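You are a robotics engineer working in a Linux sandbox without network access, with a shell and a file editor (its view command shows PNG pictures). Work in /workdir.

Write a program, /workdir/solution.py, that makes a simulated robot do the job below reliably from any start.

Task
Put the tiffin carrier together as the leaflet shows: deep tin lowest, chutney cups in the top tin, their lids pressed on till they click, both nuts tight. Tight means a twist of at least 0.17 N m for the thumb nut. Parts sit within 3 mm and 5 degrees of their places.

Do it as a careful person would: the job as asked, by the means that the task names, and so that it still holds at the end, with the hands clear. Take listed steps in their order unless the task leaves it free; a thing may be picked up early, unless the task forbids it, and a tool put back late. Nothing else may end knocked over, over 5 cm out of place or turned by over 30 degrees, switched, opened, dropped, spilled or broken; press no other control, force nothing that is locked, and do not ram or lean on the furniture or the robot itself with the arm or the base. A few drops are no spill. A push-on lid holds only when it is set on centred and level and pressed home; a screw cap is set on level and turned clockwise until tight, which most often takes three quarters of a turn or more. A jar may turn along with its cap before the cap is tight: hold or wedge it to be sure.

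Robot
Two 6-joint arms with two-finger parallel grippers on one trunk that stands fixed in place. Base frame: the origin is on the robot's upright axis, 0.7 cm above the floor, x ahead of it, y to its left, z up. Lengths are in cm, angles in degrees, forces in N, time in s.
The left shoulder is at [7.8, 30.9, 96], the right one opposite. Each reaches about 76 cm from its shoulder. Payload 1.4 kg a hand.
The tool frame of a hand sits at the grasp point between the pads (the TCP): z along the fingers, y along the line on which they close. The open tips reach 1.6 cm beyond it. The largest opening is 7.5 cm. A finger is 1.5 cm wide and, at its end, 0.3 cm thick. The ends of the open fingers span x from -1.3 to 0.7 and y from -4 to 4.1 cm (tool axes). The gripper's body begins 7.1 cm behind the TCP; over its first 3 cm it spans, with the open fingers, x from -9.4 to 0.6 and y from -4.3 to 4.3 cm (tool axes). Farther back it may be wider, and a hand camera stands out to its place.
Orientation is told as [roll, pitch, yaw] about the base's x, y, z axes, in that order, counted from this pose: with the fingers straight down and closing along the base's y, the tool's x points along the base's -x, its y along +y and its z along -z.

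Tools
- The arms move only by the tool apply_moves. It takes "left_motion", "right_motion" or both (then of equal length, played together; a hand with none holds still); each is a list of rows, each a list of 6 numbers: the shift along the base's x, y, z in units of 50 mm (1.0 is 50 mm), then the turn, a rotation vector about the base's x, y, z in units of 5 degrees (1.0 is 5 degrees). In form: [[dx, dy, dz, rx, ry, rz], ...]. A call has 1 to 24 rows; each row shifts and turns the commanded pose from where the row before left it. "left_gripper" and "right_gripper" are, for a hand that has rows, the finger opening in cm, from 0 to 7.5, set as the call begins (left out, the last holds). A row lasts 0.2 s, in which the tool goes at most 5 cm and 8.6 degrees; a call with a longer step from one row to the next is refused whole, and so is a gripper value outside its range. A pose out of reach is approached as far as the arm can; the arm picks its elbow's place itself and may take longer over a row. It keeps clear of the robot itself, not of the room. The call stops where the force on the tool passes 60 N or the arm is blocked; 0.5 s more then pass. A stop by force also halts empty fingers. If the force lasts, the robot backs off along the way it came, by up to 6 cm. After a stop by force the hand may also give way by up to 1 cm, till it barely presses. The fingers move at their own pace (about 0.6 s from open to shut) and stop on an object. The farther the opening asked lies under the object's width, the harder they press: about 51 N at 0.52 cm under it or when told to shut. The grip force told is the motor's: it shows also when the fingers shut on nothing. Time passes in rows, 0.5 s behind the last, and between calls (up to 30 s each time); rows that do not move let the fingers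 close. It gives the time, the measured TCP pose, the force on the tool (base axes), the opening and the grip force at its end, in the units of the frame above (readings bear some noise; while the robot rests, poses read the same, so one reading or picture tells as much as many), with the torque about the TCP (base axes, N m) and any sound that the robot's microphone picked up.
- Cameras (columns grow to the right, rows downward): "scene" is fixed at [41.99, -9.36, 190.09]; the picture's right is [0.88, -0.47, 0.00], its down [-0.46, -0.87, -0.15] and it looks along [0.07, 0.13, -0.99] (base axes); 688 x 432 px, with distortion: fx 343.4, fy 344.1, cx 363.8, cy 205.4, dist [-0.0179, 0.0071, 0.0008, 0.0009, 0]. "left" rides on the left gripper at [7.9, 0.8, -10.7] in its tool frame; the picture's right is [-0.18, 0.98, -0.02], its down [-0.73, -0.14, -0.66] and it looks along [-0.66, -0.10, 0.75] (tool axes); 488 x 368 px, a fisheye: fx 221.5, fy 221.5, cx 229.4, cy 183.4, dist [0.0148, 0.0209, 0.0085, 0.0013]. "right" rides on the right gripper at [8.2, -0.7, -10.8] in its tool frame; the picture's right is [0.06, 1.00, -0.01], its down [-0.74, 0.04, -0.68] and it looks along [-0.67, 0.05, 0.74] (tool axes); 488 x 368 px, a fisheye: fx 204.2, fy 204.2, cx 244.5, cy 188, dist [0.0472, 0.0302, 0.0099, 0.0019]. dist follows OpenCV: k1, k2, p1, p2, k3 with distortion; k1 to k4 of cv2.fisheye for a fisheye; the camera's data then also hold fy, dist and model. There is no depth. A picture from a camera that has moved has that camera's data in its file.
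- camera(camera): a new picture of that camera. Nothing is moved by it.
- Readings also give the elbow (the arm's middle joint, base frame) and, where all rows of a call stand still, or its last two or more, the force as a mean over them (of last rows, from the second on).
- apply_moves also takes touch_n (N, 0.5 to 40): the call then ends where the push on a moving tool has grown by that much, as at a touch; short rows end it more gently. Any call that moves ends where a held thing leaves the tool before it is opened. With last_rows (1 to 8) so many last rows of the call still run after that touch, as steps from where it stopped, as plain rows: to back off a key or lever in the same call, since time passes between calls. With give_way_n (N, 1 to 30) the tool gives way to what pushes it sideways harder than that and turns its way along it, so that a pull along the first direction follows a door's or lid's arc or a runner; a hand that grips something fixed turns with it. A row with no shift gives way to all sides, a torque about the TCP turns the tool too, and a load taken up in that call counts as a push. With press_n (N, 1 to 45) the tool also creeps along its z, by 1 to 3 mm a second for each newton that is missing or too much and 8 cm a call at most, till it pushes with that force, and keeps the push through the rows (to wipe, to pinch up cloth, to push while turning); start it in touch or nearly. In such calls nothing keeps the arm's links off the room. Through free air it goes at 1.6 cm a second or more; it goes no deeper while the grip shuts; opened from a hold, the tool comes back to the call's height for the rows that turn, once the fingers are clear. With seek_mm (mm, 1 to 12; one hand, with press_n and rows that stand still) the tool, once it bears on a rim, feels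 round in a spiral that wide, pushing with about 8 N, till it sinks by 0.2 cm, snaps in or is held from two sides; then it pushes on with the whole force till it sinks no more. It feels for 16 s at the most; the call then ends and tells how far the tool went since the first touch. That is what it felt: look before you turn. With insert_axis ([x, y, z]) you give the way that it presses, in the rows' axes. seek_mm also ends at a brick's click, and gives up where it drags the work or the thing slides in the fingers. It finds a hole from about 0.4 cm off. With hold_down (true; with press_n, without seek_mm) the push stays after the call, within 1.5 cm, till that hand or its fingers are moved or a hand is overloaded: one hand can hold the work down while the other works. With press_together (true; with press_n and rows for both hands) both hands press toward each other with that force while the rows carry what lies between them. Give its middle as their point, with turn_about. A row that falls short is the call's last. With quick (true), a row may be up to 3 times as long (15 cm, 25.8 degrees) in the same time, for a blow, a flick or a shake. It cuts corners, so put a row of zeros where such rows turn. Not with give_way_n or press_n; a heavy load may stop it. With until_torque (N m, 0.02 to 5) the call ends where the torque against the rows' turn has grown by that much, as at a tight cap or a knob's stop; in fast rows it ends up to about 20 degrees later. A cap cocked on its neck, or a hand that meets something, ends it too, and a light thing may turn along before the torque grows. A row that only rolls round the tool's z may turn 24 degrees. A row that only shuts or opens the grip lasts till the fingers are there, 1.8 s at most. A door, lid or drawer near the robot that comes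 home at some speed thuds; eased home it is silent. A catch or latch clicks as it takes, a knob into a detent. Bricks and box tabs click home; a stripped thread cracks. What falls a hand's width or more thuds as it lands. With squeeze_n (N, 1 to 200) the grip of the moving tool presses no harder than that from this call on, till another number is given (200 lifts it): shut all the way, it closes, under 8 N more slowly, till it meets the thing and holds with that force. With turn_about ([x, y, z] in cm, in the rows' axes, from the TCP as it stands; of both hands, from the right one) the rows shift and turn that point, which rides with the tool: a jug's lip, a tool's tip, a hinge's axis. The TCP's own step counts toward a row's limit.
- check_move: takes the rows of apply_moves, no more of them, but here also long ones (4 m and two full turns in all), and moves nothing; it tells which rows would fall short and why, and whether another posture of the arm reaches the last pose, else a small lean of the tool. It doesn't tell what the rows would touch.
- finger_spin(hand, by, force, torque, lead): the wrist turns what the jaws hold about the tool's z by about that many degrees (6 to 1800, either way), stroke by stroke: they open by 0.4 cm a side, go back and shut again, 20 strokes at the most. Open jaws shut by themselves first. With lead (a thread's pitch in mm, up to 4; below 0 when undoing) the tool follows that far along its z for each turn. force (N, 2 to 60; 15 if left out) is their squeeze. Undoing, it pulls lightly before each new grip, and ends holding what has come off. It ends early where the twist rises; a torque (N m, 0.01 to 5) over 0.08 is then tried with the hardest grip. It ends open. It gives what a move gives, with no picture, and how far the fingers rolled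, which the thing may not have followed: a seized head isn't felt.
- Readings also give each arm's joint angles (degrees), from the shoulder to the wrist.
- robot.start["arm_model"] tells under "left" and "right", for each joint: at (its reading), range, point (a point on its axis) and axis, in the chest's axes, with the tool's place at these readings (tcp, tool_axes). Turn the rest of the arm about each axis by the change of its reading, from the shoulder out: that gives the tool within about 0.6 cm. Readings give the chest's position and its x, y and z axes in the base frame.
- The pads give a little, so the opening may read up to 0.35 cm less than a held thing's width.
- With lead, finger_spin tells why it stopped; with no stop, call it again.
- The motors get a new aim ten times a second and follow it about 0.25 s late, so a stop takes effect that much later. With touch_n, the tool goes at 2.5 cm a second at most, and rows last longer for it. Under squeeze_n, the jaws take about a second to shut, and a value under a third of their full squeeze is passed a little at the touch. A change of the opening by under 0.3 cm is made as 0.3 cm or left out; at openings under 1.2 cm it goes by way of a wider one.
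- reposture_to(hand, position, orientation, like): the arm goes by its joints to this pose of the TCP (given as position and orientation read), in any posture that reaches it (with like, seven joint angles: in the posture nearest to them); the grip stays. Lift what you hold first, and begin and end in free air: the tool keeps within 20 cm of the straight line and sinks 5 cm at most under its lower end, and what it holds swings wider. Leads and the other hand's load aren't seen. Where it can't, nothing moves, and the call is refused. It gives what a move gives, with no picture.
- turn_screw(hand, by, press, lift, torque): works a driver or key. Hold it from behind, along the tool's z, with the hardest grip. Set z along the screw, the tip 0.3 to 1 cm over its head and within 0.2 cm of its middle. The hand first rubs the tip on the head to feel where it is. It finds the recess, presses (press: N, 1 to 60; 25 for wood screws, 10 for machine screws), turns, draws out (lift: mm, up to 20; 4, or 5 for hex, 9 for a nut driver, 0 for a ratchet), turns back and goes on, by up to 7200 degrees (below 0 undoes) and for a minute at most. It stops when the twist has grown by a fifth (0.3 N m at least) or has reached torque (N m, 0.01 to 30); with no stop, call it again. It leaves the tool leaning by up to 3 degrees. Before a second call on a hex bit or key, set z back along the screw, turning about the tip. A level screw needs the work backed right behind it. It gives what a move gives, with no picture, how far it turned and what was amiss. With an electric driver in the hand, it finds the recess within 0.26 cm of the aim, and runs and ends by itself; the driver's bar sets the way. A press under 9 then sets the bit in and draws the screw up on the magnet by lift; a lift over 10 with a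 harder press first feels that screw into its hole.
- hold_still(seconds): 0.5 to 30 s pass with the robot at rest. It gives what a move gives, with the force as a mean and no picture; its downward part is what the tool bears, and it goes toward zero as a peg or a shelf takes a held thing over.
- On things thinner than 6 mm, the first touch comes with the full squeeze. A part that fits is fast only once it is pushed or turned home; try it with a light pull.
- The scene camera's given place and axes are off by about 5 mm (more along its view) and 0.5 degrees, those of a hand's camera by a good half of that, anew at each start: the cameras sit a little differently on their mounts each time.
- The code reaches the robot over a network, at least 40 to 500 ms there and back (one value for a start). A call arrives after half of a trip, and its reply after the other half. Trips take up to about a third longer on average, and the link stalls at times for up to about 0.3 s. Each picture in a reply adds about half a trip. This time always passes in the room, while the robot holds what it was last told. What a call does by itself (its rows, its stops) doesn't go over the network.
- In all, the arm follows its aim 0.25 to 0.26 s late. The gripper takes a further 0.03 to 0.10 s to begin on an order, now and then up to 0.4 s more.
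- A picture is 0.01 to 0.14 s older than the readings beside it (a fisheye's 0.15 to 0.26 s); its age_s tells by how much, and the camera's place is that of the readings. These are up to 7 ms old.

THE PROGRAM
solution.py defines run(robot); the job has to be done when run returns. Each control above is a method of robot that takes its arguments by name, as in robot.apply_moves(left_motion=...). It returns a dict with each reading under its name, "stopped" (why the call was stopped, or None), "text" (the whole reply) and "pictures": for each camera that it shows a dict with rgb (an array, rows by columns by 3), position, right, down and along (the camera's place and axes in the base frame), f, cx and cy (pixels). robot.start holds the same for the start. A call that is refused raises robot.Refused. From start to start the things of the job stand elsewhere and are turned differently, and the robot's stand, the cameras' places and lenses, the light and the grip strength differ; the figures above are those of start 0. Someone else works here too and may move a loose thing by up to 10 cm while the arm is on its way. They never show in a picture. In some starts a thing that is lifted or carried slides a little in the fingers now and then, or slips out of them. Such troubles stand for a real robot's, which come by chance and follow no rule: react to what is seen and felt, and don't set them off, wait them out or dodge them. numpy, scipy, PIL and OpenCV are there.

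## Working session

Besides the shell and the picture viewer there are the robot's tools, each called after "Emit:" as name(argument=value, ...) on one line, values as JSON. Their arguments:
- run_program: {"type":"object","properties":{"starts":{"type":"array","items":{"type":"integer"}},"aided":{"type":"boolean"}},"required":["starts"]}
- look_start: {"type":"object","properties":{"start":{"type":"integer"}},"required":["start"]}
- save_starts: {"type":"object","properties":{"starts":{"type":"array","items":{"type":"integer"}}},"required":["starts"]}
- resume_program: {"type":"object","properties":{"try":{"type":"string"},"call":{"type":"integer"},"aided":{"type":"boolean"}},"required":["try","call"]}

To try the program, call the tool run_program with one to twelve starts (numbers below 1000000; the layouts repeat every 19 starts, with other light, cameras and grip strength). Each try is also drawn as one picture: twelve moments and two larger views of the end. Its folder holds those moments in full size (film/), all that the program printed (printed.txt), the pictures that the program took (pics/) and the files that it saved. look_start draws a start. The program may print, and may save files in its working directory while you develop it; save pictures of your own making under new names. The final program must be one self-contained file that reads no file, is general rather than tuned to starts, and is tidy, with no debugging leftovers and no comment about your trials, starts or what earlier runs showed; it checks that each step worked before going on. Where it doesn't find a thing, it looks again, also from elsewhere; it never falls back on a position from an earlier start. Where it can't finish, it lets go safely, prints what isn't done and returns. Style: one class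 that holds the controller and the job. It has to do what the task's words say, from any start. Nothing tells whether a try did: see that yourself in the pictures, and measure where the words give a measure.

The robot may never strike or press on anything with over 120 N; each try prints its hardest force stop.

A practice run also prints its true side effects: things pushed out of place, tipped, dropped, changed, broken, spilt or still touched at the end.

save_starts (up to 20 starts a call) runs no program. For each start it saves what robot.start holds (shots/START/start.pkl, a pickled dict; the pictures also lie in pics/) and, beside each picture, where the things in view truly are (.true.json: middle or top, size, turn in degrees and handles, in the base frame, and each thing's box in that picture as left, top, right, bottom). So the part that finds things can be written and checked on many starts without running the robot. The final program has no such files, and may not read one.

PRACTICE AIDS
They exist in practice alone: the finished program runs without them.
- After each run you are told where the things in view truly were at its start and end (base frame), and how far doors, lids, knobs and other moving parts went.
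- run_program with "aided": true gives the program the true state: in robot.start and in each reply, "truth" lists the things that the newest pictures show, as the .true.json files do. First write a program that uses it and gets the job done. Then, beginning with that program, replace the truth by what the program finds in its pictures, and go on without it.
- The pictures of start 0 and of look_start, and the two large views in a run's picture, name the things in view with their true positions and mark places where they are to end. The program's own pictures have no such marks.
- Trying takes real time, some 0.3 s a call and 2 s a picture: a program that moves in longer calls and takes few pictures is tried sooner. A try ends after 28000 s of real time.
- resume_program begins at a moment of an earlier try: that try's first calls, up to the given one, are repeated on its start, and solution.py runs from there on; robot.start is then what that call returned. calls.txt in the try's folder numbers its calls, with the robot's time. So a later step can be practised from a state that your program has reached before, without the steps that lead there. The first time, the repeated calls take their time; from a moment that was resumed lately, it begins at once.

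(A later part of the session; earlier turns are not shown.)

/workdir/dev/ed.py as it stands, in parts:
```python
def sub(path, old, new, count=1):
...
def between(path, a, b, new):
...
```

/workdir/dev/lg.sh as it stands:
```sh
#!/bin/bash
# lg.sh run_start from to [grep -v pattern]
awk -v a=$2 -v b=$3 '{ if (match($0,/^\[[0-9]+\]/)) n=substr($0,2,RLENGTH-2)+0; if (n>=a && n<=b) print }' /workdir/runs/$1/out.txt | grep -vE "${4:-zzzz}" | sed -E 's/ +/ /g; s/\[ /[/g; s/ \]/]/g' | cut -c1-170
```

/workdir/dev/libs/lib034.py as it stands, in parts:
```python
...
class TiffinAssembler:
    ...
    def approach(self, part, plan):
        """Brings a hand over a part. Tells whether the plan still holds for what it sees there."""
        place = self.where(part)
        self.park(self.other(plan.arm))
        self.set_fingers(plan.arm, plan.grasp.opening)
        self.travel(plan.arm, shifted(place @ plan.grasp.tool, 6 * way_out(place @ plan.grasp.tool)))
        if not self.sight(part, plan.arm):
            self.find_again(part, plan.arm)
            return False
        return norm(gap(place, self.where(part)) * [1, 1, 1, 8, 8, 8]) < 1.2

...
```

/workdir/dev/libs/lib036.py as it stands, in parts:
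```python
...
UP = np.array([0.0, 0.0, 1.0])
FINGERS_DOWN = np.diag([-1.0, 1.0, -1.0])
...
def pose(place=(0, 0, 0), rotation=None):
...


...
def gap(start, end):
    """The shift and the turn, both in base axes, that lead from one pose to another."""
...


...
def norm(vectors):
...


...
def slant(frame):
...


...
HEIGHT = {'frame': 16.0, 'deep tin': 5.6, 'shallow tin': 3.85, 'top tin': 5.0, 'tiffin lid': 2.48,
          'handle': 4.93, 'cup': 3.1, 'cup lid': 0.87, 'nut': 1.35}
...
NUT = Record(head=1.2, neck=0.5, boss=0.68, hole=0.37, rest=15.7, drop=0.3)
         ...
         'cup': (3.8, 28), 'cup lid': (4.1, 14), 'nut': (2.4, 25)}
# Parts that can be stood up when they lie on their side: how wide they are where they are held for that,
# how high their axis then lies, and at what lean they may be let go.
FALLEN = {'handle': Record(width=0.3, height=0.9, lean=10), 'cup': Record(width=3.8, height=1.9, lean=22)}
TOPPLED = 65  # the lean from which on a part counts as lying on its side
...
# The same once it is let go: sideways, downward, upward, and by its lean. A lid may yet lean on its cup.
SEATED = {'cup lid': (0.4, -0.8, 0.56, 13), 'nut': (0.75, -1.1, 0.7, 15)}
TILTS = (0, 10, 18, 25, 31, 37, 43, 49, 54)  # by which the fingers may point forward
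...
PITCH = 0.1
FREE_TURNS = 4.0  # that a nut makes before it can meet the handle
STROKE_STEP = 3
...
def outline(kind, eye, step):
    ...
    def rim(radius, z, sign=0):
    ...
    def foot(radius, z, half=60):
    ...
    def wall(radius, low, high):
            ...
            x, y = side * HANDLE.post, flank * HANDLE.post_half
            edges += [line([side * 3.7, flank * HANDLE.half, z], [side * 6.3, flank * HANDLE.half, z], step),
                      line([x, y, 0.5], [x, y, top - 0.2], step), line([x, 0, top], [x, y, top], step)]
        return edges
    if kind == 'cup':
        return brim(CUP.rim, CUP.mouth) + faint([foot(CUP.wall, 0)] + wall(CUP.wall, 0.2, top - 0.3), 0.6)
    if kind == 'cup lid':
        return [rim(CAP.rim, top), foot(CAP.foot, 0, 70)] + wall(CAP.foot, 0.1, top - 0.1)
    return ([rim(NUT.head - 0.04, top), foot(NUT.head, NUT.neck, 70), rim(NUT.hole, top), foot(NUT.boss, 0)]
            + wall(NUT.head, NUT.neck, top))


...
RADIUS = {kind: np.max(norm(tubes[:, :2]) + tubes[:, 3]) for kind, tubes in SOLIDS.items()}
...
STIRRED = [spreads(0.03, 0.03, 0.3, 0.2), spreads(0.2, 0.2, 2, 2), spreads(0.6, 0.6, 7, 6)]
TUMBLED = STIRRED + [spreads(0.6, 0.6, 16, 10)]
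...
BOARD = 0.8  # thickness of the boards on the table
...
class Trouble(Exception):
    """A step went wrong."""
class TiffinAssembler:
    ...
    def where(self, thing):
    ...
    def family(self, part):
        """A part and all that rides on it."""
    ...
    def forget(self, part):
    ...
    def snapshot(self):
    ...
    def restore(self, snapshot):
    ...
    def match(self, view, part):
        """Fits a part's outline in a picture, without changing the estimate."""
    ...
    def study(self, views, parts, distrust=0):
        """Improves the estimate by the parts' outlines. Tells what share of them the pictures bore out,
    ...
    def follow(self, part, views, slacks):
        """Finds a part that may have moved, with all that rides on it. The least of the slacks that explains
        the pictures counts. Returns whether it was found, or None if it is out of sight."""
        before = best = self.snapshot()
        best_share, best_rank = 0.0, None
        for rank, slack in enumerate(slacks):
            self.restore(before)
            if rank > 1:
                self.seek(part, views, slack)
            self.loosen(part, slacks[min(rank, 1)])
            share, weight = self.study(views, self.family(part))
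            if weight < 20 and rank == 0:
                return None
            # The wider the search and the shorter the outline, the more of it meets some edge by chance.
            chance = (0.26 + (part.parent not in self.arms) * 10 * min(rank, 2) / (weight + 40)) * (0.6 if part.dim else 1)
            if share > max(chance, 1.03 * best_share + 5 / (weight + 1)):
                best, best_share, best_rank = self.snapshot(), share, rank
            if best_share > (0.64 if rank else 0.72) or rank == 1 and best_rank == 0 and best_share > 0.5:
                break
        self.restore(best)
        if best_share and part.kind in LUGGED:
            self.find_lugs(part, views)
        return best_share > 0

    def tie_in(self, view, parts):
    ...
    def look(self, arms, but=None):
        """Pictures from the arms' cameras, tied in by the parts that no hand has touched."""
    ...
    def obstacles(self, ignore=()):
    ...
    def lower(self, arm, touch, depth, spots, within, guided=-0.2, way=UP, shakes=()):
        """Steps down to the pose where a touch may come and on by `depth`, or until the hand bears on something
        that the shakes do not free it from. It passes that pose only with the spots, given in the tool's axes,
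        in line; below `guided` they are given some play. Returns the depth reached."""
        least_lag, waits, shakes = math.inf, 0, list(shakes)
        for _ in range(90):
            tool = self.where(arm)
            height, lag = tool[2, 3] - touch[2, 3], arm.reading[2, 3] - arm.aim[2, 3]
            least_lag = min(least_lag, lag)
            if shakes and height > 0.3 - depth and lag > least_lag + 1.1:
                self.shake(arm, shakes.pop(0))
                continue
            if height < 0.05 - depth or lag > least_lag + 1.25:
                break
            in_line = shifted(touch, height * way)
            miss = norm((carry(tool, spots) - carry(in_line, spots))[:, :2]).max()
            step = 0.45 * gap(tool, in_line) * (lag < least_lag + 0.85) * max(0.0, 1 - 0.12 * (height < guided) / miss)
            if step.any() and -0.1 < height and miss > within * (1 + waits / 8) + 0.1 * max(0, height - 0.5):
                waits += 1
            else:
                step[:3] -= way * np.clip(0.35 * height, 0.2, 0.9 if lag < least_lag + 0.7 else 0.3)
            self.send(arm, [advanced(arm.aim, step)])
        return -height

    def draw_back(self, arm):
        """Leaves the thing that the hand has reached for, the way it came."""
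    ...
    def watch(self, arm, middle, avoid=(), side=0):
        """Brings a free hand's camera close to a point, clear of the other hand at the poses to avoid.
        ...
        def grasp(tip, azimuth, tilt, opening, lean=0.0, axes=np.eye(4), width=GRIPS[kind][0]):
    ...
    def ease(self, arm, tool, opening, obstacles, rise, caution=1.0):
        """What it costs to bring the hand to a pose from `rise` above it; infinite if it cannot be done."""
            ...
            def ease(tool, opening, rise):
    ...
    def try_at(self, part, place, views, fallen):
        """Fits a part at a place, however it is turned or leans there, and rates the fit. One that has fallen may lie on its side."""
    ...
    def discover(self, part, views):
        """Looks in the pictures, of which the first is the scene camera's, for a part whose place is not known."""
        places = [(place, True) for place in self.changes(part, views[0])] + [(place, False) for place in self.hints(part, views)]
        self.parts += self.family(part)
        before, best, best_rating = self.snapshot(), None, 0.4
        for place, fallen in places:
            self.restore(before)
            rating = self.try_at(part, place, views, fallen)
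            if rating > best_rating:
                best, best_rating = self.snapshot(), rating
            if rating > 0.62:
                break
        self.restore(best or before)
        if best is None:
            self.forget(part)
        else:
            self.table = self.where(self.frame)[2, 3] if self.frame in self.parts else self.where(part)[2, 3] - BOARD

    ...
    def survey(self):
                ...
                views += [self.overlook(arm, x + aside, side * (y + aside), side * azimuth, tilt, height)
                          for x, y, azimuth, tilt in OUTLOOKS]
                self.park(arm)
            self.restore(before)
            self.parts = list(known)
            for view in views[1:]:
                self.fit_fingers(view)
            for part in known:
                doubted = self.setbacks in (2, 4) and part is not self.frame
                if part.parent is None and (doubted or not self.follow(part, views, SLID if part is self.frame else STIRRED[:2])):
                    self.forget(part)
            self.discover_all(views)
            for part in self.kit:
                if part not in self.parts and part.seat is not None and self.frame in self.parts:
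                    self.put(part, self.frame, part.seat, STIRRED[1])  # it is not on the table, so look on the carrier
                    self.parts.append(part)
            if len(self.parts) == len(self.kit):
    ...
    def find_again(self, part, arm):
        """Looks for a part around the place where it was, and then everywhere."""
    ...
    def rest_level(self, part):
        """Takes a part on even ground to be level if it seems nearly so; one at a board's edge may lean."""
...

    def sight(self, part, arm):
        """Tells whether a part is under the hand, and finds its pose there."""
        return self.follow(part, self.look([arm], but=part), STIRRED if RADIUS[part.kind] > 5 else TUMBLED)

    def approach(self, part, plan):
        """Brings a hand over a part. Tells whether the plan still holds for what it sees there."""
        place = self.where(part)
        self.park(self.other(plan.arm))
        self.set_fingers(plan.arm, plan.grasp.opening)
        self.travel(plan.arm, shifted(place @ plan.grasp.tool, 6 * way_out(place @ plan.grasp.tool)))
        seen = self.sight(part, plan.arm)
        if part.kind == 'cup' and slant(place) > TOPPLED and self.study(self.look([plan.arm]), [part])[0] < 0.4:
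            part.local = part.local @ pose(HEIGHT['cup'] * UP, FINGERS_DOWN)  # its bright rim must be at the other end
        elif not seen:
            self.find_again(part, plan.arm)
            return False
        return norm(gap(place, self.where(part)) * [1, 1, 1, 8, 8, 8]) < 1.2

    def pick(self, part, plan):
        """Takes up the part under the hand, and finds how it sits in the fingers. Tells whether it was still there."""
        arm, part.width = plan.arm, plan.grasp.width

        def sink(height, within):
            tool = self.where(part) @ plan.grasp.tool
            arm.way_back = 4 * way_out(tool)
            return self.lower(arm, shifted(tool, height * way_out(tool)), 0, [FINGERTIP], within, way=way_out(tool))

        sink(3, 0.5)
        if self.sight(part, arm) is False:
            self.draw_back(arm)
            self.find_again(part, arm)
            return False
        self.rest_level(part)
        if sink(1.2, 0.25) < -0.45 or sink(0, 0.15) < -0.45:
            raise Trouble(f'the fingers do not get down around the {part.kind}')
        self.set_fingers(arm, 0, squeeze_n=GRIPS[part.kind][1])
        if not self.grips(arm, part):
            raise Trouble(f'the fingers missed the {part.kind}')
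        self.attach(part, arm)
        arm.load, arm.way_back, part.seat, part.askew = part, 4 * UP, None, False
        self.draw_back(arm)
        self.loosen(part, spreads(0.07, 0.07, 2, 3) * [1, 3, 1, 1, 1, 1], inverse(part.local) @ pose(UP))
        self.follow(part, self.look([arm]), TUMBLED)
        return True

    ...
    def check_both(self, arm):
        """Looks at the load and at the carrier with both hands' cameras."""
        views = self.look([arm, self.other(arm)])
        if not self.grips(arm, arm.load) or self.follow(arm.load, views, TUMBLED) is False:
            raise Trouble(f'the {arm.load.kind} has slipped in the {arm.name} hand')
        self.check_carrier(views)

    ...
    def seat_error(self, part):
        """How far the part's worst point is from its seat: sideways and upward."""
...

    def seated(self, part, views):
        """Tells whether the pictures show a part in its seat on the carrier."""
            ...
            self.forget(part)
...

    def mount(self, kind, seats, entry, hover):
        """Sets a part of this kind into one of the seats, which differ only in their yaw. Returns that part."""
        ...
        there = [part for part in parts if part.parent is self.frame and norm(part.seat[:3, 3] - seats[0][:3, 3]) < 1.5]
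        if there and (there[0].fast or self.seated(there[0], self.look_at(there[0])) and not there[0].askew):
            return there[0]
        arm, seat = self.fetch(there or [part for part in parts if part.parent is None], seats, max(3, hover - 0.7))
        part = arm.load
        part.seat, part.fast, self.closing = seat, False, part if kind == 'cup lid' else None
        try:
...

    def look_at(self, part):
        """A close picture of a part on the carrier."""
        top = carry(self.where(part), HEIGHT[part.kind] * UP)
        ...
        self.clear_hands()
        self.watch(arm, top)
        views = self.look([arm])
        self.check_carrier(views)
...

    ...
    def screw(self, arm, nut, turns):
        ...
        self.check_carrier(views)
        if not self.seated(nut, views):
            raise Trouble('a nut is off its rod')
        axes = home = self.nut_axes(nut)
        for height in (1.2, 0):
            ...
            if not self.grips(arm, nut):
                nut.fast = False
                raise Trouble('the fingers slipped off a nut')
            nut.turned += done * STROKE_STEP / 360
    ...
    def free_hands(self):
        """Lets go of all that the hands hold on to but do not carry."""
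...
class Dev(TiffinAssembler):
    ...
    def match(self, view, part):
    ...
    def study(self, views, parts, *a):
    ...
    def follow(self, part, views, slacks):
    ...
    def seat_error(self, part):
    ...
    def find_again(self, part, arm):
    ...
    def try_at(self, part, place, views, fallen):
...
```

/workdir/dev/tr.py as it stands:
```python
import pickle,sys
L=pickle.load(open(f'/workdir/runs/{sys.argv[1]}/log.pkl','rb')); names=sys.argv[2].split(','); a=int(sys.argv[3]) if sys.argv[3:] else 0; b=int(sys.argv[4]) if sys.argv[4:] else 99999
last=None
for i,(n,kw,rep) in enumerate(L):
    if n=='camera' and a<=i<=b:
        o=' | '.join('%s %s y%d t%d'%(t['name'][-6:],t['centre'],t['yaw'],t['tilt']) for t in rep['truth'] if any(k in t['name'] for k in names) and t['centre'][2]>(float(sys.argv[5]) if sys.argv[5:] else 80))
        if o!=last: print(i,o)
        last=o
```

View /tmp/m.png

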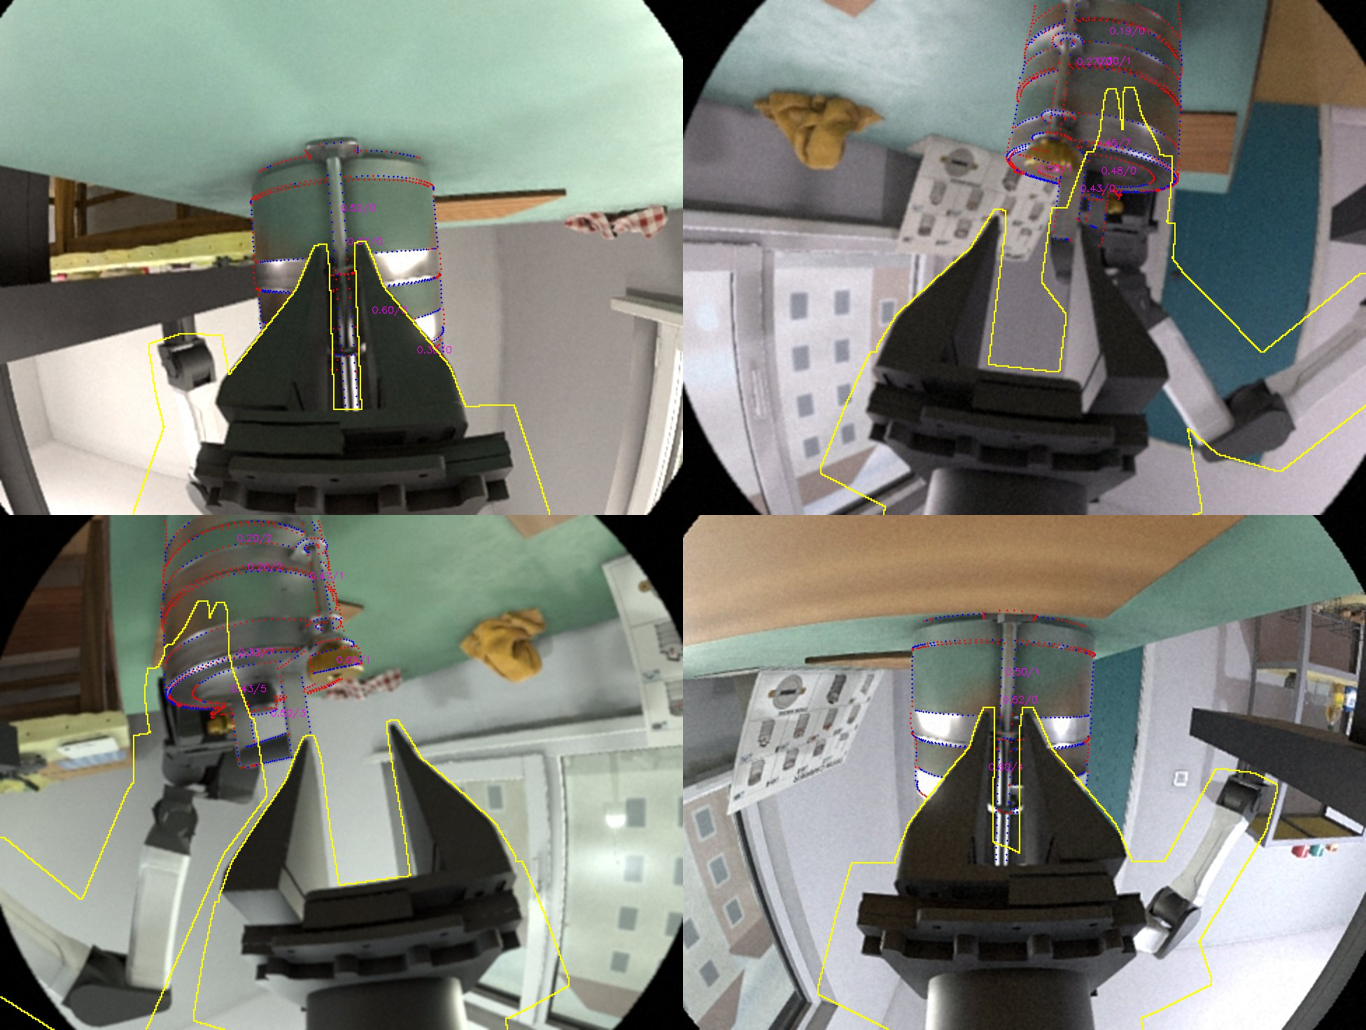

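```bash
cd /workdir/dev; bash lg.sh 036_start126 509 760 'follow (top|deep|shal|tiffin|cup lid|nut|handle)|frame true|follow frame' | uniq | cut -c1-150 | head -60; python tr.py 036_start126 chutney 509 1200 0 | cut -c1-150 | head -30
```

```text
[509] CHECKPOINT 05
[509] STEP 6 put_cup [2] t=568
[509] plan cup 9 right cost 2.7 tilt 25 0.2s
[509] plan cup 10 right cost 2.7 tilt 25 0.4s
[509] plan cup 11 right cost 2.7 tilt 25 0.3s
[514] follow cup 0.61/96 0.66/96 moved [0.01 0.01 0.05] [0.1 0.7 -0.] 
[522] lower 0.35 of 0.00 in 8 calls miss [-0.07 0.01] lag [0.1 -0.02 0.02]
[524] follow cup 0.62/108 0.64/95 moved [-0.03 0.04 0.02] [0.1 0.5 -0.] 
[530] lower 0.19 of 0.00 in 6 calls miss [-0.06 -0.05] lag [0.15 -0.16 0.1]
[535] lower 0.02 of 0.00 in 5 calls miss [0.08 -0.02] lag [0.29 -0.11 0.28]
[536] shut 3.64 27.5
[539] follow cup 0.58/81 0.59/75 moved [0.01 0.29 -0.05] [1.1 -0.1 -0.5] 
[545] follow cup 0.50/98 0.59/81 0.58/97 0.59/99 moved [0.14 0.02 -0.11] [0.1 0.4 -0.] 
[555] lower -0.04 of 0.00 in 10 calls miss [0.14 0.19] lag [0.2 0.01 0.05]
[558] follow cup 0.64/73 0.66/56 moved [-0.07 -0.02 0.03] [-0.3 0.2 -0.1] 
[573] lower 0.51 of 0.70 in 15 calls miss [0.19 0.09] lag [0.35 -0.02 1.18]
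[577] seat error cup [0.16 0.11] z/s 10.50
[577] cup true [46.7, 0.9, 85.7] 48.0 1 err [0.37 0.02 -0.33] yaw -61.2 tilt 0.8
[577] frame true [50.0, 1.0, 81.7] -88.0 0 err [0.05 -0.04 -0.34] yaw -0.2 tilt 0.1
[584] follow cup 0.44/84 0.49/94 0.55/72 0.59/57 moved [0.45 0.1 -0.54] [0.5 1.1 -1.4] 
[584] seat error cup [0.62 -0.89] z/s 9.50
[584] cup true [46.7, 0.9, 85.5] 49.0 0 err [0.82 0.18 -1.12] yaw -63.6 tilt 1.1
[584] frame true [50.0, 1.0, 81.7] -88.0 0 err [0.04 -0.02 -0.33] yaw -0.2 tilt 0.1
Setback: the cup is not to be seen on the carrier
[621] follow cup 0.62/340 0.60/340 moved [-0.01 -0. -0.] [-0.1 -0.2 -0.] 
[621] follow cup 0.55/252 0.54/252 moved [-0. 0. 0.] [-0. -0.1 -0.] 
[621] try True [41. -4.5] 0.46 ['0.46/108', '0.35/41'] slant 96 az 174
[621] try False [39.75 -13.5] 0.30 ['0.30/176', '0.24/78'] slant 3 az -122
[621] discover cup [42.38 -4.11 75.59]
[621] plan cup 9 right cost 3.3 tilt 52 0.1s
[625] follow cup 0.07/106 0.05/101 0.18/103 0.15/97 moved [0. 0. 0.] [0. 0. 0.] FAILED
[626] plan cup 9 None 0.0s
[626] plan cup 9 None 0.1s
[626] plan cup 9 None 0.0s
[626] plan cup 9 None 0.1s
[626] plan cup 9 None 0.0s
[626] plan cup 9 right cost 13.3 tilt 84 0.1s
[626] plan cup 9 right cost 15.0 tilt 84 0.1s
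[626] plan cup 9 None 0.1s
[626] plan cup 9 right cost 1.6 tilt 66 0.1s
[626] plan cup 9 right cost 2.0 tilt 66 0.1s
[626] plan cup 9 None 0.0s
[626] plan cup 9 right cost 2.9 tilt 66 0.2s
[626] plan cup 9 right cost 1.8 tilt 66 0.1s
[626] plan cup 9 right cost 1.5 tilt 66 0.1s
[626] plan cup 9 right cost 1.6 tilt 66 0.1s
[626] plan cup 9 right cost 12.9 tilt 84 0.1s
[626] plan cup 9 right cost 13.2 tilt 84 0.1s
[626] plan cup 9 right cost 12.9 tilt 84 0.1s
[626] plan cup 9 right cost 12.6 tilt 84 0.1s
[626] plan cup 9 right cost 1.6 tilt 66 0.1s
[626] plan cup 9 right cost 1.9 tilt 66 0.0s
[626] plan cup 9 right cost 2.2 tilt 66 0.1s
[626] plan cup 9 right cost 2.1 tilt 66 0.1s
[626] plan cup 9 right cost 1.8 tilt 66 0.0s
[626] plan cup 9 right cost 1.5 tilt 66 0.1s
[626] plan cup 9 right cost 1.7 tilt 66 0.1s
[626] plan cup 9 right cost 12.9 tilt 84 0.1s
[626] plan cup 9 right cost 13.2 tilt 84 0.1s
[626] plan cup 9 right cost 12.9 tilt 84 0.1s
514 ey cup [38.6, -20.2, 75.2] y49 t0 | ey cup [50.2, -30.2, 76.1] y61 t0 | ey cup [41.4, -9.8, 75.2] y81 t0
539 ey cup [38.6, -20.2, 75.2] y49 t0 | ey cup [49.9, -29.9, 79.4] y60 t1 | ey cup [41.4, -9.8, 75.2] y81 t0
544 ey cup [38.6, -20.2, 75.2] y49 t0 | ey cup [46.8, 0.5, 90.9] y48 t3 | ey cup [41.4, -9.8, 75.2] y81 t0
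557 ey cup [38.6, -20.2, 75.2] y49 t0 | ey cup [46.7, 0.9, 87.4] y47 t1 | ey cup [41.4, -9.8, 75.2] y81 t0
576 ey cup [38.6, -20.2, 75.2] y49 t0 | ey cup [46.7, 0.9, 85.7] y48 t1 | ey cup [41.4, -9.8, 75.2] y81 t0
583 ey cup [38.6, -20.2, 75.2] y49 t0 | ey cup [46.7, 0.9, 85.5] y49 t0 | ey cup [41.4, -9.8, 75.2] y81 t0
918 ey cup [38.6, -20.2, 75.2] y49 t0 | ey cup [46.7, 0.9, 85.5] y49 t0 | ey cup [41.1, -10.0, 78.6] y81 t1
922 ey cup [38.6, -20.2, 75.2] y49 t0 | ey cup [46.7, 0.9, 85.5] y49 t0 | ey cup [46.9, 0.9, 91.3] y113 t1
931 ey cup [38.6, -20.2, 75.2] y49 t0 | ey cup [46.7, 0.9, 85.5] y49 t0 | ey cup [46.9, 1.1, 88.6] y113 t1
950 ey cup [38.6, -20.2, 75.2] y49 t0 | ey cup [46.7, 0.9, 85.5] y49 t0 | ey cup [46.8, 1.1, 88.6] y109 t1
961 ey cup [38.6, -20.2, 75.2] y49 t0 | ey cup [46.7, 0.9, 85.5] y49 t0 | ey cup [46.8, 1.1, 88.5] y110 t0
981 ey cup [38.6, -20.2, 75.2] y49 t0 | ey cup [46.8, 1.0, 85.5] y49 t0 | ey cup [47.2, 0.9, 88.6] y109 t0
991 ey cup [38.6, -20.2, 75.2] y49 t0 | ey cup [46.9, 1.0, 85.5] y50 t0 | ey cup [47.1, 1.1, 88.5] y109 t0
1011 ey cup [38.6, -20.2, 75.2] y49 t0 | ey cup [46.9, 1.0, 85.5] y50 t0 | ey cup [46.8, 1.1, 88.6] y111 t0
1016 ey cup [38.6, -20.2, 75.2] y49 t0 | ey cup [46.9, 1.0, 85.5] y50 t0 | ey cup [46.8, 1.1, 88.8] y111 t0
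1025 ey cup [38.6, -20.2, 75.2] y49 t0 | ey cup [46.9, 1.0, 85.5] y50 t0 | ey cup [46.9, 1.2, 88.5] y109 t0
1045 ey cup [38.6, -20.2, 75.2] y49 t0 | ey cup [46.9, 0.9, 85.5] y51 t0 | ey cup [46.8, 0.9, 88.6] y106 t0
1056 ey cup [38.6, -20.2, 75.2] y49 t0 | ey cup [46.9, 0.9, 85.5] y51 t0 | ey cup [46.7, 1.2, 88.5] y109 t1
1075 ey cup [38.6, -20.2, 75.2] y49 t0 | ey cup [46.9, 0.9, 85.5] y51 t0 | ey cup [46.8, 0.8, 88.5] y108 t0
1083 ey cup [38.6, -20.2, 75.2] y49 t0 | ey cup [46.9, 0.9, 85.5] y51 t0 | ey cup [47.0, 1.2, 88.5] y108 t1
1103 ey cup [38.6, -20.2, 75.2] y49 t0 | ey cup [46.9, 0.9, 85.5] y52 t0 | ey cup [47.2, 1.0, 88.6] y108 t0
1108 ey cup [38.6, -20.2, 75.2] y49 t0 | ey cup [46.9, 0.9, 85.5] y52 t0 | ey cup [47.1, 1.0, 88.6] y108 t0
1118 ey cup [38.6, -20.2, 75.2] y49 t0 | ey cup [46.9, 1.0, 85.5] y52 t0 | ey cup [47.2, 1.2, 88.5] y108 t1
1135 ey cup [38.6, -20.2, 75.2] y49 t0 | ey cup [46.9, 1.0, 85.5] y53 t0 | ey cup [46.7, 1.7, 88.6] y110 t1
1145 ey cup [38.6, -20.2, 75.2] y49 t0 | ey cup [46.8, 1.0, 85.5] y53 t0 | ey cup [47.0, 1.7, 88.5] y109 t1
1166 ey cup [38.6, -20.2, 75.2] y49 t0 | ey cup [46.9, 1.0, 85.5] y53 t0 | ey cup [47.2, 0.8, 88.6] y105 t0
1172 ey cup [38.6, -20.2, 75.2] y49 t0 | ey cup [46.9, 1.0, 85.5] y53 t0 | ey cup [46.1, -16.2, 79.8] y150 t1
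1192 ey cup [38.6, -20.2, 75.2] y49 t0 | ey cup [46.9, 1.0, 85.5] y53 t0 | ey cup [46.7, -16.5, 76.1] y151 t0
```

```bash
cd /workdir/dev; cat > t91.py <<'E'
import re,glob,sys,numpy as np
np.set_printoptions(precision=2,suppress=True)
def vec(s): return np.array([float(x) for x in re.findall(r'-?\d+\.?\d*',s)])
n=0
for f in sorted(glob.glob('/workdir/runs/03[0236789]_*/out.txt')+glob.glob('/workdir/runs/04*_*/out.txt')):
    L=open(f).read().split('\n')
    for i,l in enumerate(L[:-4]):
        m=re.match(r'\[(\d+)\] +follow ([a-z ]+) ((?:\S+/\d+ )+)moved (\[.*?\]) (\[.*?\])(.*)',l)
        if m and 'seat error '+m[2] in L[i+1] and 'true' in L[i+2] and 'true' in L[i+3]:
            n+=1
            e=vec(L[i+2].split('err')[1])[:3]-vec(L[i+3].split('err')[1])[:3]; mv=vec(m[4]); sh=m[3].split()
            if len(sh)>2 and (np.linalg.norm(mv)>.33 or np.linalg.norm(e)>.4 or np.linalg.norm(vec(m[5])[:2])>6) or 'FAIL' in l:
                print(f[14:-8].replace('start',''),m[1],m[2],*sh,'before %.2f after %.2f'%(np.linalg.norm(e-mv),np.linalg.norm(e)),'tilt',L[i+2].split('err')[0].split()[-1],L[i+2].split()[-1],L[i+1].split(m[2])[1][:14],m[6])
print(n)
E
python t91.py
```

```text
030_63 300 deep tin 0.18/509 0.59/467 0.66/501 before 0.65 after 0.06 tilt 5 5.2  [0.04 0.67] z  
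030_68 662 cup 0.23/79 0.23/70 before 0.19 after 0.19 tilt 0 0.8  [ 0.33 -0.04]  FAILED
030_70 630 cup 0.24/80 0.23/80 before 0.10 after 0.10 tilt 1 0.8  [0.25 0.01] z  FAILED
030_73 1521 nut 0.23/79 0.27/79 0.21/78 0.19/92 before 14.20 after 14.20 tilt 0 0.6  [ 0.42 -0.2 ]  
030_73 1561 nut 0.14/40 0.17/48 0.38/42 0.29/51 before 13.79 after 13.83 tilt 0 7.9  [ 2.4  -1.71]  
032_77 1312 tiffin lid 0.30/518 0.41/501 0.36/376 before 0.79 after 0.89 tilt 0 0.4  [1.88 0.58] z  
032_77 1335 tiffin lid 0.44/519 0.51/475 0.51/499 before 0.92 after 1.09 tilt 1 0.7  [0.61 1.72] z  
032_77 1376 tiffin lid 0.37/436 0.43/374 0.53/408 before 1.17 after 1.64 tilt 2 1.4  [ 0.41 -0.07]  
032_77 1383 tiffin lid 0.10/706 0.47/767 0.53/758 0.53/767 before 0.91 after 0.09 tilt 5 5.2  [1.37 0.96] z  
032_78 318 deep tin 0.46/623 0.47/608 0.47/628 before 0.46 after 0.46 tilt 0 0.7  [1.95 0.03] z  
032_78 372 deep tin 0.39/583 0.38/578 0.39/582 before 0.47 after 0.49 tilt 0 0.5  [0.91 0.  ] z  
032_78 2439 nut 0.23/76 0.45/68 0.43/76 0.39/76 before 0.33 after 0.60 tilt 0 1.0  [ 0.58 -0.65]  
032_83 605 top tin 0.35/358 0.39/336 0.36/352 before 0.55 after 0.98 tilt 2 4.3  [0.95 1.  ] z  
032_83 626 top tin 0.41/319 0.28/370 0.35/348 before 0.97 after 0.95 tilt 5 1.9  [1.32 1.43] z  
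032_83 671 top tin 0.12/243 0.15/352 0.51/314 before 1.31 after 0.08 tilt 6 5.1  [0.56 0.5 ] z  
032_83 880 cup 0.46/84 0.55/69 0.54/73 0.59/71 before 0.12 after 0.67 tilt 0 1.9  [ 0.56 -0.56]  
032_83 1645 tiffin lid 0.29/573 0.23/409 0.34/467 before 1.33 after 1.32 tilt 3 5.8  [0.69 0.49] z  
032_88 693 cup 0.00/27 0.20/33 before 0.95 after 0.95 tilt 6 0.7  [0.25 0.94] z  FAILED
032_88 726 cup 0.18/26 0.23/25 before 1.05 after 1.05 tilt 3 0.2  [0.34 0.86] z  FAILED
033_101 864 cup 0.17/33 0.21/24 before 1.18 after 1.18 tilt 9 1.1  [0.3  0.98] z  FAILED
033_101 903 cup 0.08/51 0.05/53 before 1.68 after 1.68 tilt 6 0.7  [0.19 0.76] z  FAILED
033_101 945 cup 0.00/53 0.18/63 before 2.91 after 2.91 tilt 5 0.6  [0.82 0.82] z  FAILED
033_101 986 cup 0.18/59 0.18/61 before 3.13 after 3.13 tilt 3 0.7  [1.51 0.67] z  FAILED
033_101 1024 cup 0.02/61 0.00/65 before 3.23 after 3.23 tilt 3 0.5  [1.06 0.66] z  FAILED
033_101 1083 cup 0.02/54 0.02/56 before 3.23 after 3.23 tilt 1 0.6  [1.14 0.59] z  FAILED
033_103 669 cup 0.22/74 0.20/74 before 0.30 after 0.30 tilt 1 0.2  [ 0.28 -0.11]  FAILED
033_103 741 cup 0.09/36 0.06/38 before 0.05 after 0.05 tilt 0 0.4  [ 0.21 -0.07]  FAILED
033_106 896 cup lid 0.42/64 0.43/21 0.49/43 0.61/38 before 2.83 after 3.80 tilt 90 3.0  [ 1.55 -1.65]  
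033_106 934 cup lid 0.41/64 0.49/28 0.55/60 0.48/53 before 2.82 after 3.37 tilt 90 8.3  [0.87 0.26] z  
033_106 972 cup lid 0.33/60 0.40/59 0.43/74 0.46/68 before 3.31 after 3.32 tilt 90 10.5  [0.71 0.26] z  
033_106 1010 cup lid 0.28/54 0.36/59 0.43/87 0.41/84 before 3.30 after 3.51 tilt 90 8.7  [1.16 0.6 ] z  
033_108 1252 handle 0.25/125 0.23/96 0.27/124 0.19/103 before 29.19 after 28.74 tilt 94 1.8  [ 0.8  -0.76]  
033_108 1421 handle 0.12/160 0.12/177 0.28/72 0.25/118 before 27.40 after 27.21 tilt 94 16.9  [ 2.7  -0.52]  
033_108 1459 handle 0.22/132 0.22/105 0.28/125 0.10/119 before 27.18 after 27.22 tilt 94 18.0  [ 3.4  -0.82]  
033_108 1497 handle 0.22/128 0.25/163 0.16/118 0.13/104 before 29.26 after 29.26 tilt 94 0.1  [0.01 0.  ] z  
033_108 2794 nut 0.23/62 0.43/44 0.58/66 0.58/64 before 0.77 after 0.43 tilt 0 0.6  [ 0.39 -0.71]  
033_108 2833 handle 0.14/146 0.23/103 0.19/115 0.23/182 before 27.82 after 27.82 tilt 94 0.6  [ 0.52 -0.1 ]  
033_108 2871 handle 0.20/143 0.16/159 0.27/177 0.29/185 before 28.18 after 28.68 tilt 94 2.5  [0.43 1.2 ] z  
033_108 2909 handle 0.27/225 0.34/233 0.37/236 0.36/236 before 28.87 after 28.84 tilt 94 5.1  [0.41 1.44] z  
033_108 2947 handle 0.35/238 0.38/228 0.29/239 0.37/235 before 28.89 after 28.90 tilt 94 6.3  [0.4  1.46] z  
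033_108 2985 handle 0.30/229 0.29/182 0.33/212 0.29/225 before 28.90 after 28.90 tilt 94 6.3  [0.38 1.47] z  
033_108 3023 handle 0.37/232 0.35/218 0.31/227 0.36/233 before 28.89 after 28.91 tilt 94 6.7  [0.37 1.44] z  
033_110 621 cup 0.11/95 0.22/95 before 0.16 after 0.16 tilt 3 0.4  [0.17 0.02] z  FAILED
033_110 1102 tiffin lid 0.25/474 0.46/417 0.58/465 before 1.04 after 0.11 tilt 2 1.2  [1.26 0.83] z  
033_110 1301 nut 0.42/89 0.38/76 0.39/72 0.40/67 before 0.61 after 0.60 tilt 0 3.7  [ 0.33 -0.38]  
033_110 1329 nut 0.37/69 0.54/50 0.60/70 0.64/70 before 0.70 after 0.12 tilt 0 1.8  [0.08 0.1 ] z  
033_111 625 cup 0.12/34 0.10/38 before 0.08 after 0.08 tilt 0 0.5  [ 0.2  -0.06]  FAILED
033_112 887 cup 0.24/94 0.31/88 0.61/83 0.61/83 before 0.71 after 0.90 tilt 0 0.8  [ 0.5  -0.62]  
033_112 996 cup 0.23/66 0.26/65 before 0.28 after 0.28 tilt 0 1.1  [0.12 0.01] z  FAILED
033_112 1743 handle 0.47/296 0.49/294 0.49/278 before 0.47 after 0.48 tilt 0 0.7  [0.31 1.19] z  
033_112 1779 handle 0.33/294 0.39/293 0.44/351 0.43/357 before 0.21 after 0.69 tilt 0 1.6  [0.71 0.47] z  
033_112 2458 nut 0.38/67 0.38/67 0.47/62 0.16/37 before 0.29 after 0.94 tilt 0 12.5  [ 0.69 -0.26]  
033_112 2506 nut 0.34/66 0.41/66 0.65/60 before 0.32 after 0.30 tilt 0 1.6  [0.22 0.26] z  
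033_112 2892 nut 0.26/40 0.27/40 0.25/71 0.32/71 before 0.42 after 0.19 tilt 0 2.1  [ 0.17 -0.3 ]  
036_115 1919 nut 0.38/81 0.43/77 0.57/69 0.60/70 before 0.27 after 1.19 tilt 0 15.9  [ 0.72 -1.02]  
036_115 1995 nut 0.38/50 0.48/56 0.59/71 0.57/76 before 0.48 after 0.56 tilt 0 13.0  [ 0.21 -0.68]  
036_115 2210 nut 0.35/79 0.44/48 0.52/70 0.54/70 before 0.32 after 0.73 tilt 1 16.6  [ 0.26 -0.88]  
036_115 2425 nut 0.39/76 0.45/74 0.70/70 before 0.35 after 0.23 tilt 0 2.0  [ 0.14 -0.45]  
036_118 285 deep tin 0.13/564 0.48/474 0.50/576 before 0.60 after 0.07 tilt 1 0.7  [0.07 0.07] z  
036_118 2192 nut 0.28/77 0.37/43 0.49/67 0.45/75 before 0.19 after 1.00 tilt 0 13.8  [ 0.77 -0.19]  
036_118 2268 nut 0.34/75 0.46/69 0.54/76 0.36/42 before 1.27 after 2.20 tilt 0 16.6  [ 1.99 -0.05]  
036_126 584 cup 0.44/84 0.49/94 0.55/72 0.59/57 before 0.43 after 1.13 tilt 0 1.1  [ 0.62 -0.89]  
036_131 632 cup 0.50/104 0.44/87 0.58/100 0.58/106 before 0.31 after 0.06 tilt 5 5.8  [0.21 0.08] z  
1408
```

```bash
cd /workdir/dev; python t73.py 2>&1 | tail -42 | cut -c1-150; bash lg.sh 036_start118 1385 1500 'follow (top|deep|shal|tiffin|cup|handle)|frame true|follow frame' | uniq | cut -c1-150 | head -40; python tr.py 036_start118 nut 1380 1560 0 | cut -c1-150 | head
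```

```text
028_start7 2269 S13 thumb nut dt 4 from [ 51. -18.  87.] at [ 50. -19.  87.] rows 2 2 -> ([61.0, -7.4, 90.4], 0) 
028_start7 2412 S14 thumb nut dt 21 from [ 50. -18.  86.] at [ 48. -36.  93.] rows 13 24 -> ([45.0, -44.7, 75.3], 0) 
029_start42 226 S3 deep tiffin tin dt 17 from [48. 39. 80.] at [38. -3. 97.] rows 7 7 -> ([43.0, -4.5, 88.0], 0) END ok
029_start47 1948 S11 cup lid dt 7 from [ 60. -42.  75.] at [ 60. -32.  95.] rows 11 21 -> ([61.2, -37.0, 74.3], 17) END ok
030_start57 412 S5 top tiffin tin dt 6 from [67.  9. 79.] at [66. 10. 89.] rows 4 17 -> ([68.6, 13.7, 76.7], 0) END ok
030_start57 1231 S14 thumb nut dt 2 from [ 54. -44.  76.] at [ 54. -44.  78.] rows 6 8 -> ([53.8, -43.6, 74.0], 0) END ok
032_start77 885 S9 cup lid dt 8 from [ 37. -41.  75.] at [ 46. -18.  95.] rows 16 20 -> ([45.8, -22.9, 74.9], 0) END ok
032_start78 2028 S15 thumb nut dt 394 from [44.  3. 82.] at [44.  3. 82.] rows 1 0 -> ([43.0, 1.0, 90.5], 0) END ok
032_start78 2217 S16 thumb nut dt 6 from [43.  2. 90.] at [43.  3. 90.] rows 2 3 -> ([43.9, 0.7, 90.5], 0) END ok
032_start81 124 S2 cup lid dt 12 from [ 52. -12.  87.] at [ 44. -11.  89.] rows 1 1 -> ([46.0, -19.3, 74.3], 0) 
033_start104 1217 S14 thumb nut dt 5 from [ 58. -16.  76.] at [ 57. -16.  89.] rows 4 18 -> ([56.8, -17.6, 74.7], 0) 
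033_start106 274 S3 deep tiffin tin dt 5 from [55. 27. 79.] at [54. 27. 96.] rows 5 21 -> ([55.8, 27.9, 77.6], 6) 
033_start106 855 S9 cup lid dt 9 from [ 44. -40.  75.] at [46. -4. 92.] rows 23 23 -> ([46.2, -5.5, 86.1], 90) 
033_start108 417 S5 top tiffin tin dt 5 from [59. 14. 79.] at [58. 15. 91.] rows 4 18 -> ([61.5, 17.0, 76.6], 0) 
033_start108 1210 S13 tiffin handle dt 6 from [ 57. -26.  78.] at [ 52. -24.  96.] rows 7 18 -> ([48.8, -25.1, 75.0], 94) 
036_start113 1526 S14 thumb nut dt 15 from [41. 15. 92.] at [41. 15. 92.] rows 1 1 -> ([43.4, 14.9, 89.9], 0) 
036_start113 1527 S14 thumb nut dt 1 from [41. 15. 92.] at [41. 15. 92.] rows 1 1 -> ([43.4, 14.9, 89.9], 0) 
036_start115 2134 S16 thumb nut dt 1 from [50. -4. 91.] at [50. -4. 91.] rows 1 1 -> ([52.5, -4.5, 89.7], 0) END ok
036_start121 2006 S16 thumb nut dt 20 from [47. -1. 91.] at [47. -1. 92.] rows 1 1 -> ([48.6, -1.5, 90.1], 0) END ok
036_start126 165 S3 deep tiffin tin dt 5 from [49. 21. 80.] at [47. 22. 97.] rows 5 20 -> ([48.3, 20.8, 77.2], 0) 
[1385] CHECKPOINT 14
[1385] STEP 15 start_nut ['right', inf] t=1768
[1388] plan nut 13 right cost 2.6 tilt 37 0.1s
[1395] follow nut 0.07/40 0.18/40 0.17/58 0.56/54 moved [-0.32 -0.8 -0.05] [26.7 3.7 -1.5] 
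[1395] plan nut 13 right cost 9.7 tilt 54 0.1s
[1398] follow nut 0.53/39 0.57/47 moved [-0.01 -0.12 -0.45] [2.3 -0.3 -0.1] 
[1411] lower -1.14 of 0.00 in 13 calls miss [-0.39 -0.18] lag [3.17 5.02 0.71]
[1413] follow nut 0.30/62 0.43/59 0.50/60 0.53/62 moved [0.13 0.01 0.03] [9.4 6.1 -0.] 
[1441] lower -2.77 of 0.00 in 28 calls miss [-1.15 -1.13] lag [1.31 22.11 1.79]
Setback: the fingers do not get down around the nut
[1482] follow nut 0.17/31 0.16/39 moved [0. 0. 0.] [0. 0. 0.] FAILED
[1482] try False [36.25 -38.75] 0.45 ['0.45/90', '0.38/60'] slant 47 az -138
[1482] try False [26.5 -61.75] 0.47 ['0.51/54', '0.00/0'] slant 55 az -97
[1482] try False [79.5 49.25] 0.34 ['0.34/91', '0.22/40'] slant 36 az 14
[1482] discover nut [26.83 -61.7 75.1]
[1482] plan nut 13 right cost 2.6 tilt 37 0.1s
[1486] follow nut 0.17/39 0.19/42 0.16/57 0.34/33 moved [0. 0. 0.] [0. 0. 0.] FAILED
[1486] FIND AGAIN nut
[1496] try True [61.5 -18.25] 0.26 ['0.29/28', '0.00/0'] slant 38 az -130
[1496] try False [36. -39.] 0.40 ['0.40/43', '0.00/0'] slant 0 az 60
[1496] try False [61.5 -18.25] 0.26 ['0.29/28', '0.00/0'] slant 38 az -130
[1496] discover nut [36.01 -39.06 73.87]
[1496] nut true [36.4, -38.5, 75.1] -39.0 48 err [-0.48 -0.68 -0.77] yaw 39.0 tilt 0.2
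[1496] plan nut 13 right cost 1.8 tilt 0 0.2s
[1500] follow nut 0.37/40 0.41/41 0.38/52 0.57/52 moved [0.47 0.61 0.6] [17.1 -15.7 1.4] 
[1500] plan nut 13 right cost 1.8 tilt 0 0.2s
1383 mb nut [44.6, 1.8, 89.7] y78 t0 | mb nut [36.4, -38.5, 75.1] y-39 t48
1532 mb nut [44.6, 1.8, 89.7] y78 t0 | mb nut [36.4, -37.9, 77.5] y-22 t15
1536 mb nut [44.6, 1.8, 89.7] y78 t0 | mb nut [43.0, -11.8, 92.8] y1 t13
1542 mb nut [44.6, 1.8, 89.7] y78 t0 | mb nut [42.7, -11.8, 91.3] y1 t13
```

```bash
cd /workdir/dev; cat ed.py; cat > e.py <<'E'
from ed import *
# shapes
sub('b_shapes','''# Parts that can be stood up when they lie on their side: how wide they are where they are held for that,
# how high their axis then lies, and at what lean they may be let go.
FALLEN = {'handle': Record(width=0.3, height=0.9, lean=10), 'cup': Record(width=3.8, height=1.9, lean=22)}''',
'''# Parts that can be stood up when they lie on their side: how far along their axis they are held for that,
# how wide they are there, how high their axis then lies, and at what lean they may be let go.
FALLEN = {'handle': Record(middle=2.0, width=0.3, height=0.9, lean=10),
          'cup': Record(middle=1.55, width=3.8, height=1.9, lean=22),
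          'nut': Record(middle=0.92, width=2.4, height=1.2, lean=22)}''')
sub('b_shapes','''SEATED = {'cup lid': (0.4, -0.8, 0.56, 13), 'nut': (0.75, -1.1, 0.7, 15)}''','''SEATED = {'cup lid': (0.4, -0.5, 0.56, 13), 'nut': (0.75, -0.9, 0.7, 15)}''')
sub('b_shapes','''    return ([rim(NUT.head - 0.04, top), foot(NUT.head, NUT.neck, 70), rim(NUT.hole, top), foot(NUT.boss, 0)]
            + wall(NUT.head, NUT.neck, top))''','''    edges = wall(NUT.head, NUT.neck, top)
    if eye[2] < -0.2 * norm(eye):
        return [rim(NUT.head, NUT.neck), foot(NUT.head, top, 70), rim(NUT.hole, 0), rim(NUT.boss, 0)] + edges
    return [rim(NUT.head - 0.04, top), foot(NUT.head, NUT.neck, 70), rim(NUT.hole, top), foot(NUT.boss, 0)] + edges''')
# follow
sub('d_estimate','''the pictures counts. Returns whether it was found, or None if it is out of sight."""
        before = best = self.snapshot()
        best_share, best_rank = 0.0, None''','''the pictures counts. Returns the share of its outline that was found, 0 if it is gone, or None if it is out of sight."""
        before = best = self.snapshot()
        best_share, best_rank, best_weight = 0.0, None, 0.0''')
sub('d_estimate','''            if share > max(chance, 1.03 * best_share + 5 / (weight + 1)):
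                best, best_share, best_rank = self.snapshot(), share, rank''','''            shrunk = max(1.0, (rank > 1) * best_weight / (weight + 1)) ** 0.4
            if share > max(chance, 1.03 * shrunk * best_share + 5 / (weight + 1)):
                best, best_share, best_rank, best_weight = self.snapshot(), share, rank, weight''')
sub('d_estimate','''        return best_share > 0
''','''        return best_share
''')
sub('e_motion','''            if height < 0.05 - depth or lag > least_lag + 1.25:''','''            if height < 0.05 - depth or lag > least_lag + 1.25 or norm(gap(arm.aim, arm.reading)[:2]) > 4:''')
# survey
sub('g_survey','''        self.parts += self.family(part)
        before, best, best_rating = self.snapshot(), None, 0.4
        for place, fallen in places:
            self.restore(before)
            rating = self.try_at(part, place, views, fallen)
''','''        former = self.where(part)[:3, 3] * [1, 1, 0] + (self.table + BOARD / 2) * UP
        self.parts += self.family(part)
        before, best, best_rating = self.snapshot(), None, 0.4
        for place, changed in places:
            self.restore(before)
            strayed = min(1.0, norm(place - former) / 40) if self.backdrop else 0
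            rating = self.try_at(part, place, views, changed or 0 < strayed < 0.3) - 0.08 * strayed
''')
sub('g_survey','''doubted = self.setbacks in (2, 4) and''','''doubted = self.setbacks in (2, 4, 6) and''')
# handling
between('h_handle','''    def sight(self, part, arm):''','''    def approach(''','''    def sight(self, part, arm):
        """Looks for a part under the hand, and tells the outcome as `follow` does."""
        views, before = self.look([arm], but=part), self.snapshot()
        share = self.follow(part, views, STIRRED if RADIUS[part.kind] > 5 else TUMBLED)
        if part.kind in ('cup', 'nut') and slant(self.where(part)) > TOPPLED and share is not None:
            found = self.snapshot()
            self.restore(before)  # from afar, its two ends are easily mixed up
            part.local = part.local @ pose(2 * FALLEN[part.kind].middle * UP, FINGERS_DOWN)
            reversed_share = self.follow(part, views, TUMBLED) or 0
            if reversed_share > share + 0.05:
                return reversed_share
            self.restore(found)
        return share

''')
sub('h_handle','''        seen = self.sight(part, plan.arm)
        if part.kind == 'cup' and slant(place) > TOPPLED and self.study(self.look([plan.arm]), [part])[0] < 0.4:
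            part.local = part.local @ pose(HEIGHT['cup'] * UP, FINGERS_DOWN)  # its bright rim must be at the other end
        elif not seen:
''','''        if not self.sight(part, plan.arm):
''')
sub('h_handle','''and finds how it sits in the fingers. Tells whether it was still there."""''','''and finds how it sits in the fingers. Tells whether the plan still held."""''')
sub('h_handle','''        if self.sight(part, arm) is False:
            self.draw_back(arm)
            self.find_again(part, arm)
            return False
        self.rest_level(part)
''','''        if self.sight(part, arm) == 0:
            self.draw_back(arm)
            self.find_again(part, arm)
            return False
        self.rest_level(part)
        if self.ease(arm, self.where(part) @ plan.grasp.tool, plan.grasp.opening, self.obstacles([part]), 3, 0.2) == math.inf:
            self.draw_back(arm)
            return False
''')
sub('h_handle','''self.follow(arm.load, views, TUMBLED) is False:''','''self.follow(arm.load, views, TUMBLED) == 0:''')
between('h_handle','''    def seated(self, part, views):''','''    def mount(''','''    def judge_seat(self, part, views):
        """Tells whether the pictures show a part in its seat on the carrier, or returns None if they do not show it."""
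        most_across, least_up, most_up, most_lean = SEATED.get(part.kind, (0.4, -0.5, 0.35, 8))
        before = self.snapshot()
        for slacks in (TUMBLED, STIRRED[:2], STIRRED[:1]):
            if self.follow(part, views, slacks) == 0:
                break
            across, up = self.seat_error(part)
            if up > least_up:
                return across < most_across and up < most_up and slant(part.local) < most_lean
            self.restore(before)  # it cannot be below its seat, so the search has strayed
        return None

    def seated(self, part, views):
        """Tells whether a part is in its seat on the carrier. If it seems not to be, it gets a closer look."""
        before = self.snapshot()
        if self.judge_seat(part, views):
            return True
        self.restore(before)
        verdict = self.judge_seat(part, self.look_at(part, 45))
        if verdict is None:
            self.forget(part)
            raise Trouble(f'the {part.kind} is not to be seen on the carrier')
        return verdict

''')
sub('h_handle','''        if there and (there[0].fast or self.seated(there[0], self.look_at(there[0])) and not there[0].askew):
            return there[0]
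''','''        if there and (there[0].fast or there[0].turned > ENGAGED):
            return there[0]
        self.free_hands()
        if there and self.seated(there[0], self.look_at(there[0])) and not there[0].askew:
            return there[0]
''')
sub('h_handle','''        part.seat, part.fast, self.closing = seat, False, part if kind == 'cup lid' else None''','''        part.seat, part.fast, part.turned = seat, False, 0.0
        self.closing = part if kind == 'cup lid' else None''')
sub('h_handle','''    def look_at(self, part):
        """A close picture of a part on the carrier."""''','''    def look_at(self, part, side=0):
        """A close picture of a part on the carrier."""''')
sub('h_handle','''        self.watch(arm, top)
''','''        self.watch(arm, top, side=side * arm.mirror)
''')
sub('b_shapes','''FREE_TURNS = 4.0''','''ENGAGED = 0.7  # turns after which a nut is held by its thread
FREE_TURNS = 4.0''')
sub('j_screw','''        if not self.seated(nut, views):
            raise Trouble('a nut is off its rod')
''','''        if nut.turned < ENGAGED and self.follow(nut, views, STIRRED[:1]) == 0 and not self.judge_seat(nut, views):
            raise Trouble('a nut is off its rod')
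''')
sub('j_screw','''                nut.fast = False
                raise Trouble('the fingers slipped off a nut')''','''                nut.fast, nut.turned = False, min(nut.turned, 0.0 if arm.width < 1 else math.inf)
                raise Trouble('the fingers slipped off a nut')''')
E
grep -n "is False" ../src/*.py; grep -h "slipped off" ../runs/03*/out.txt | wc -l; grep -B4 "slipped off" ../runs/03*/out.txt | cut -c1-200 | tail -20
```

```text
def sub(path, old, new, count=1):
    path='/workdir/'+(path if '/' in path else 'src/'+path+'.py'); s=open(path).read()
    assert s.count(old)>=1, (path, old)
    open(path,'w').write(s.replace(old,new) if count==0 else s.replace(old,new,count))
def between(path, a, b, new):
    path='/workdir/'+(path if '/' in path else 'src/'+path+'.py'); s=open(path).read(); i=s.index(a); j=s.index(b,i+1) if b else len(s)
    open(path,'w').write(s[:i]+new+s[j:])
../src/h_handle.py:39:        if self.sight(part, arm) is False:
../src/h_handle.py:197:        if not self.grips(arm, arm.load) or self.follow(arm.load, views, TUMBLED) is False:
../src/h_handle.py:277:        if self.follow(part, views, TUMBLED) is False or self.seat_error(part)[1] < least_up:
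0
```

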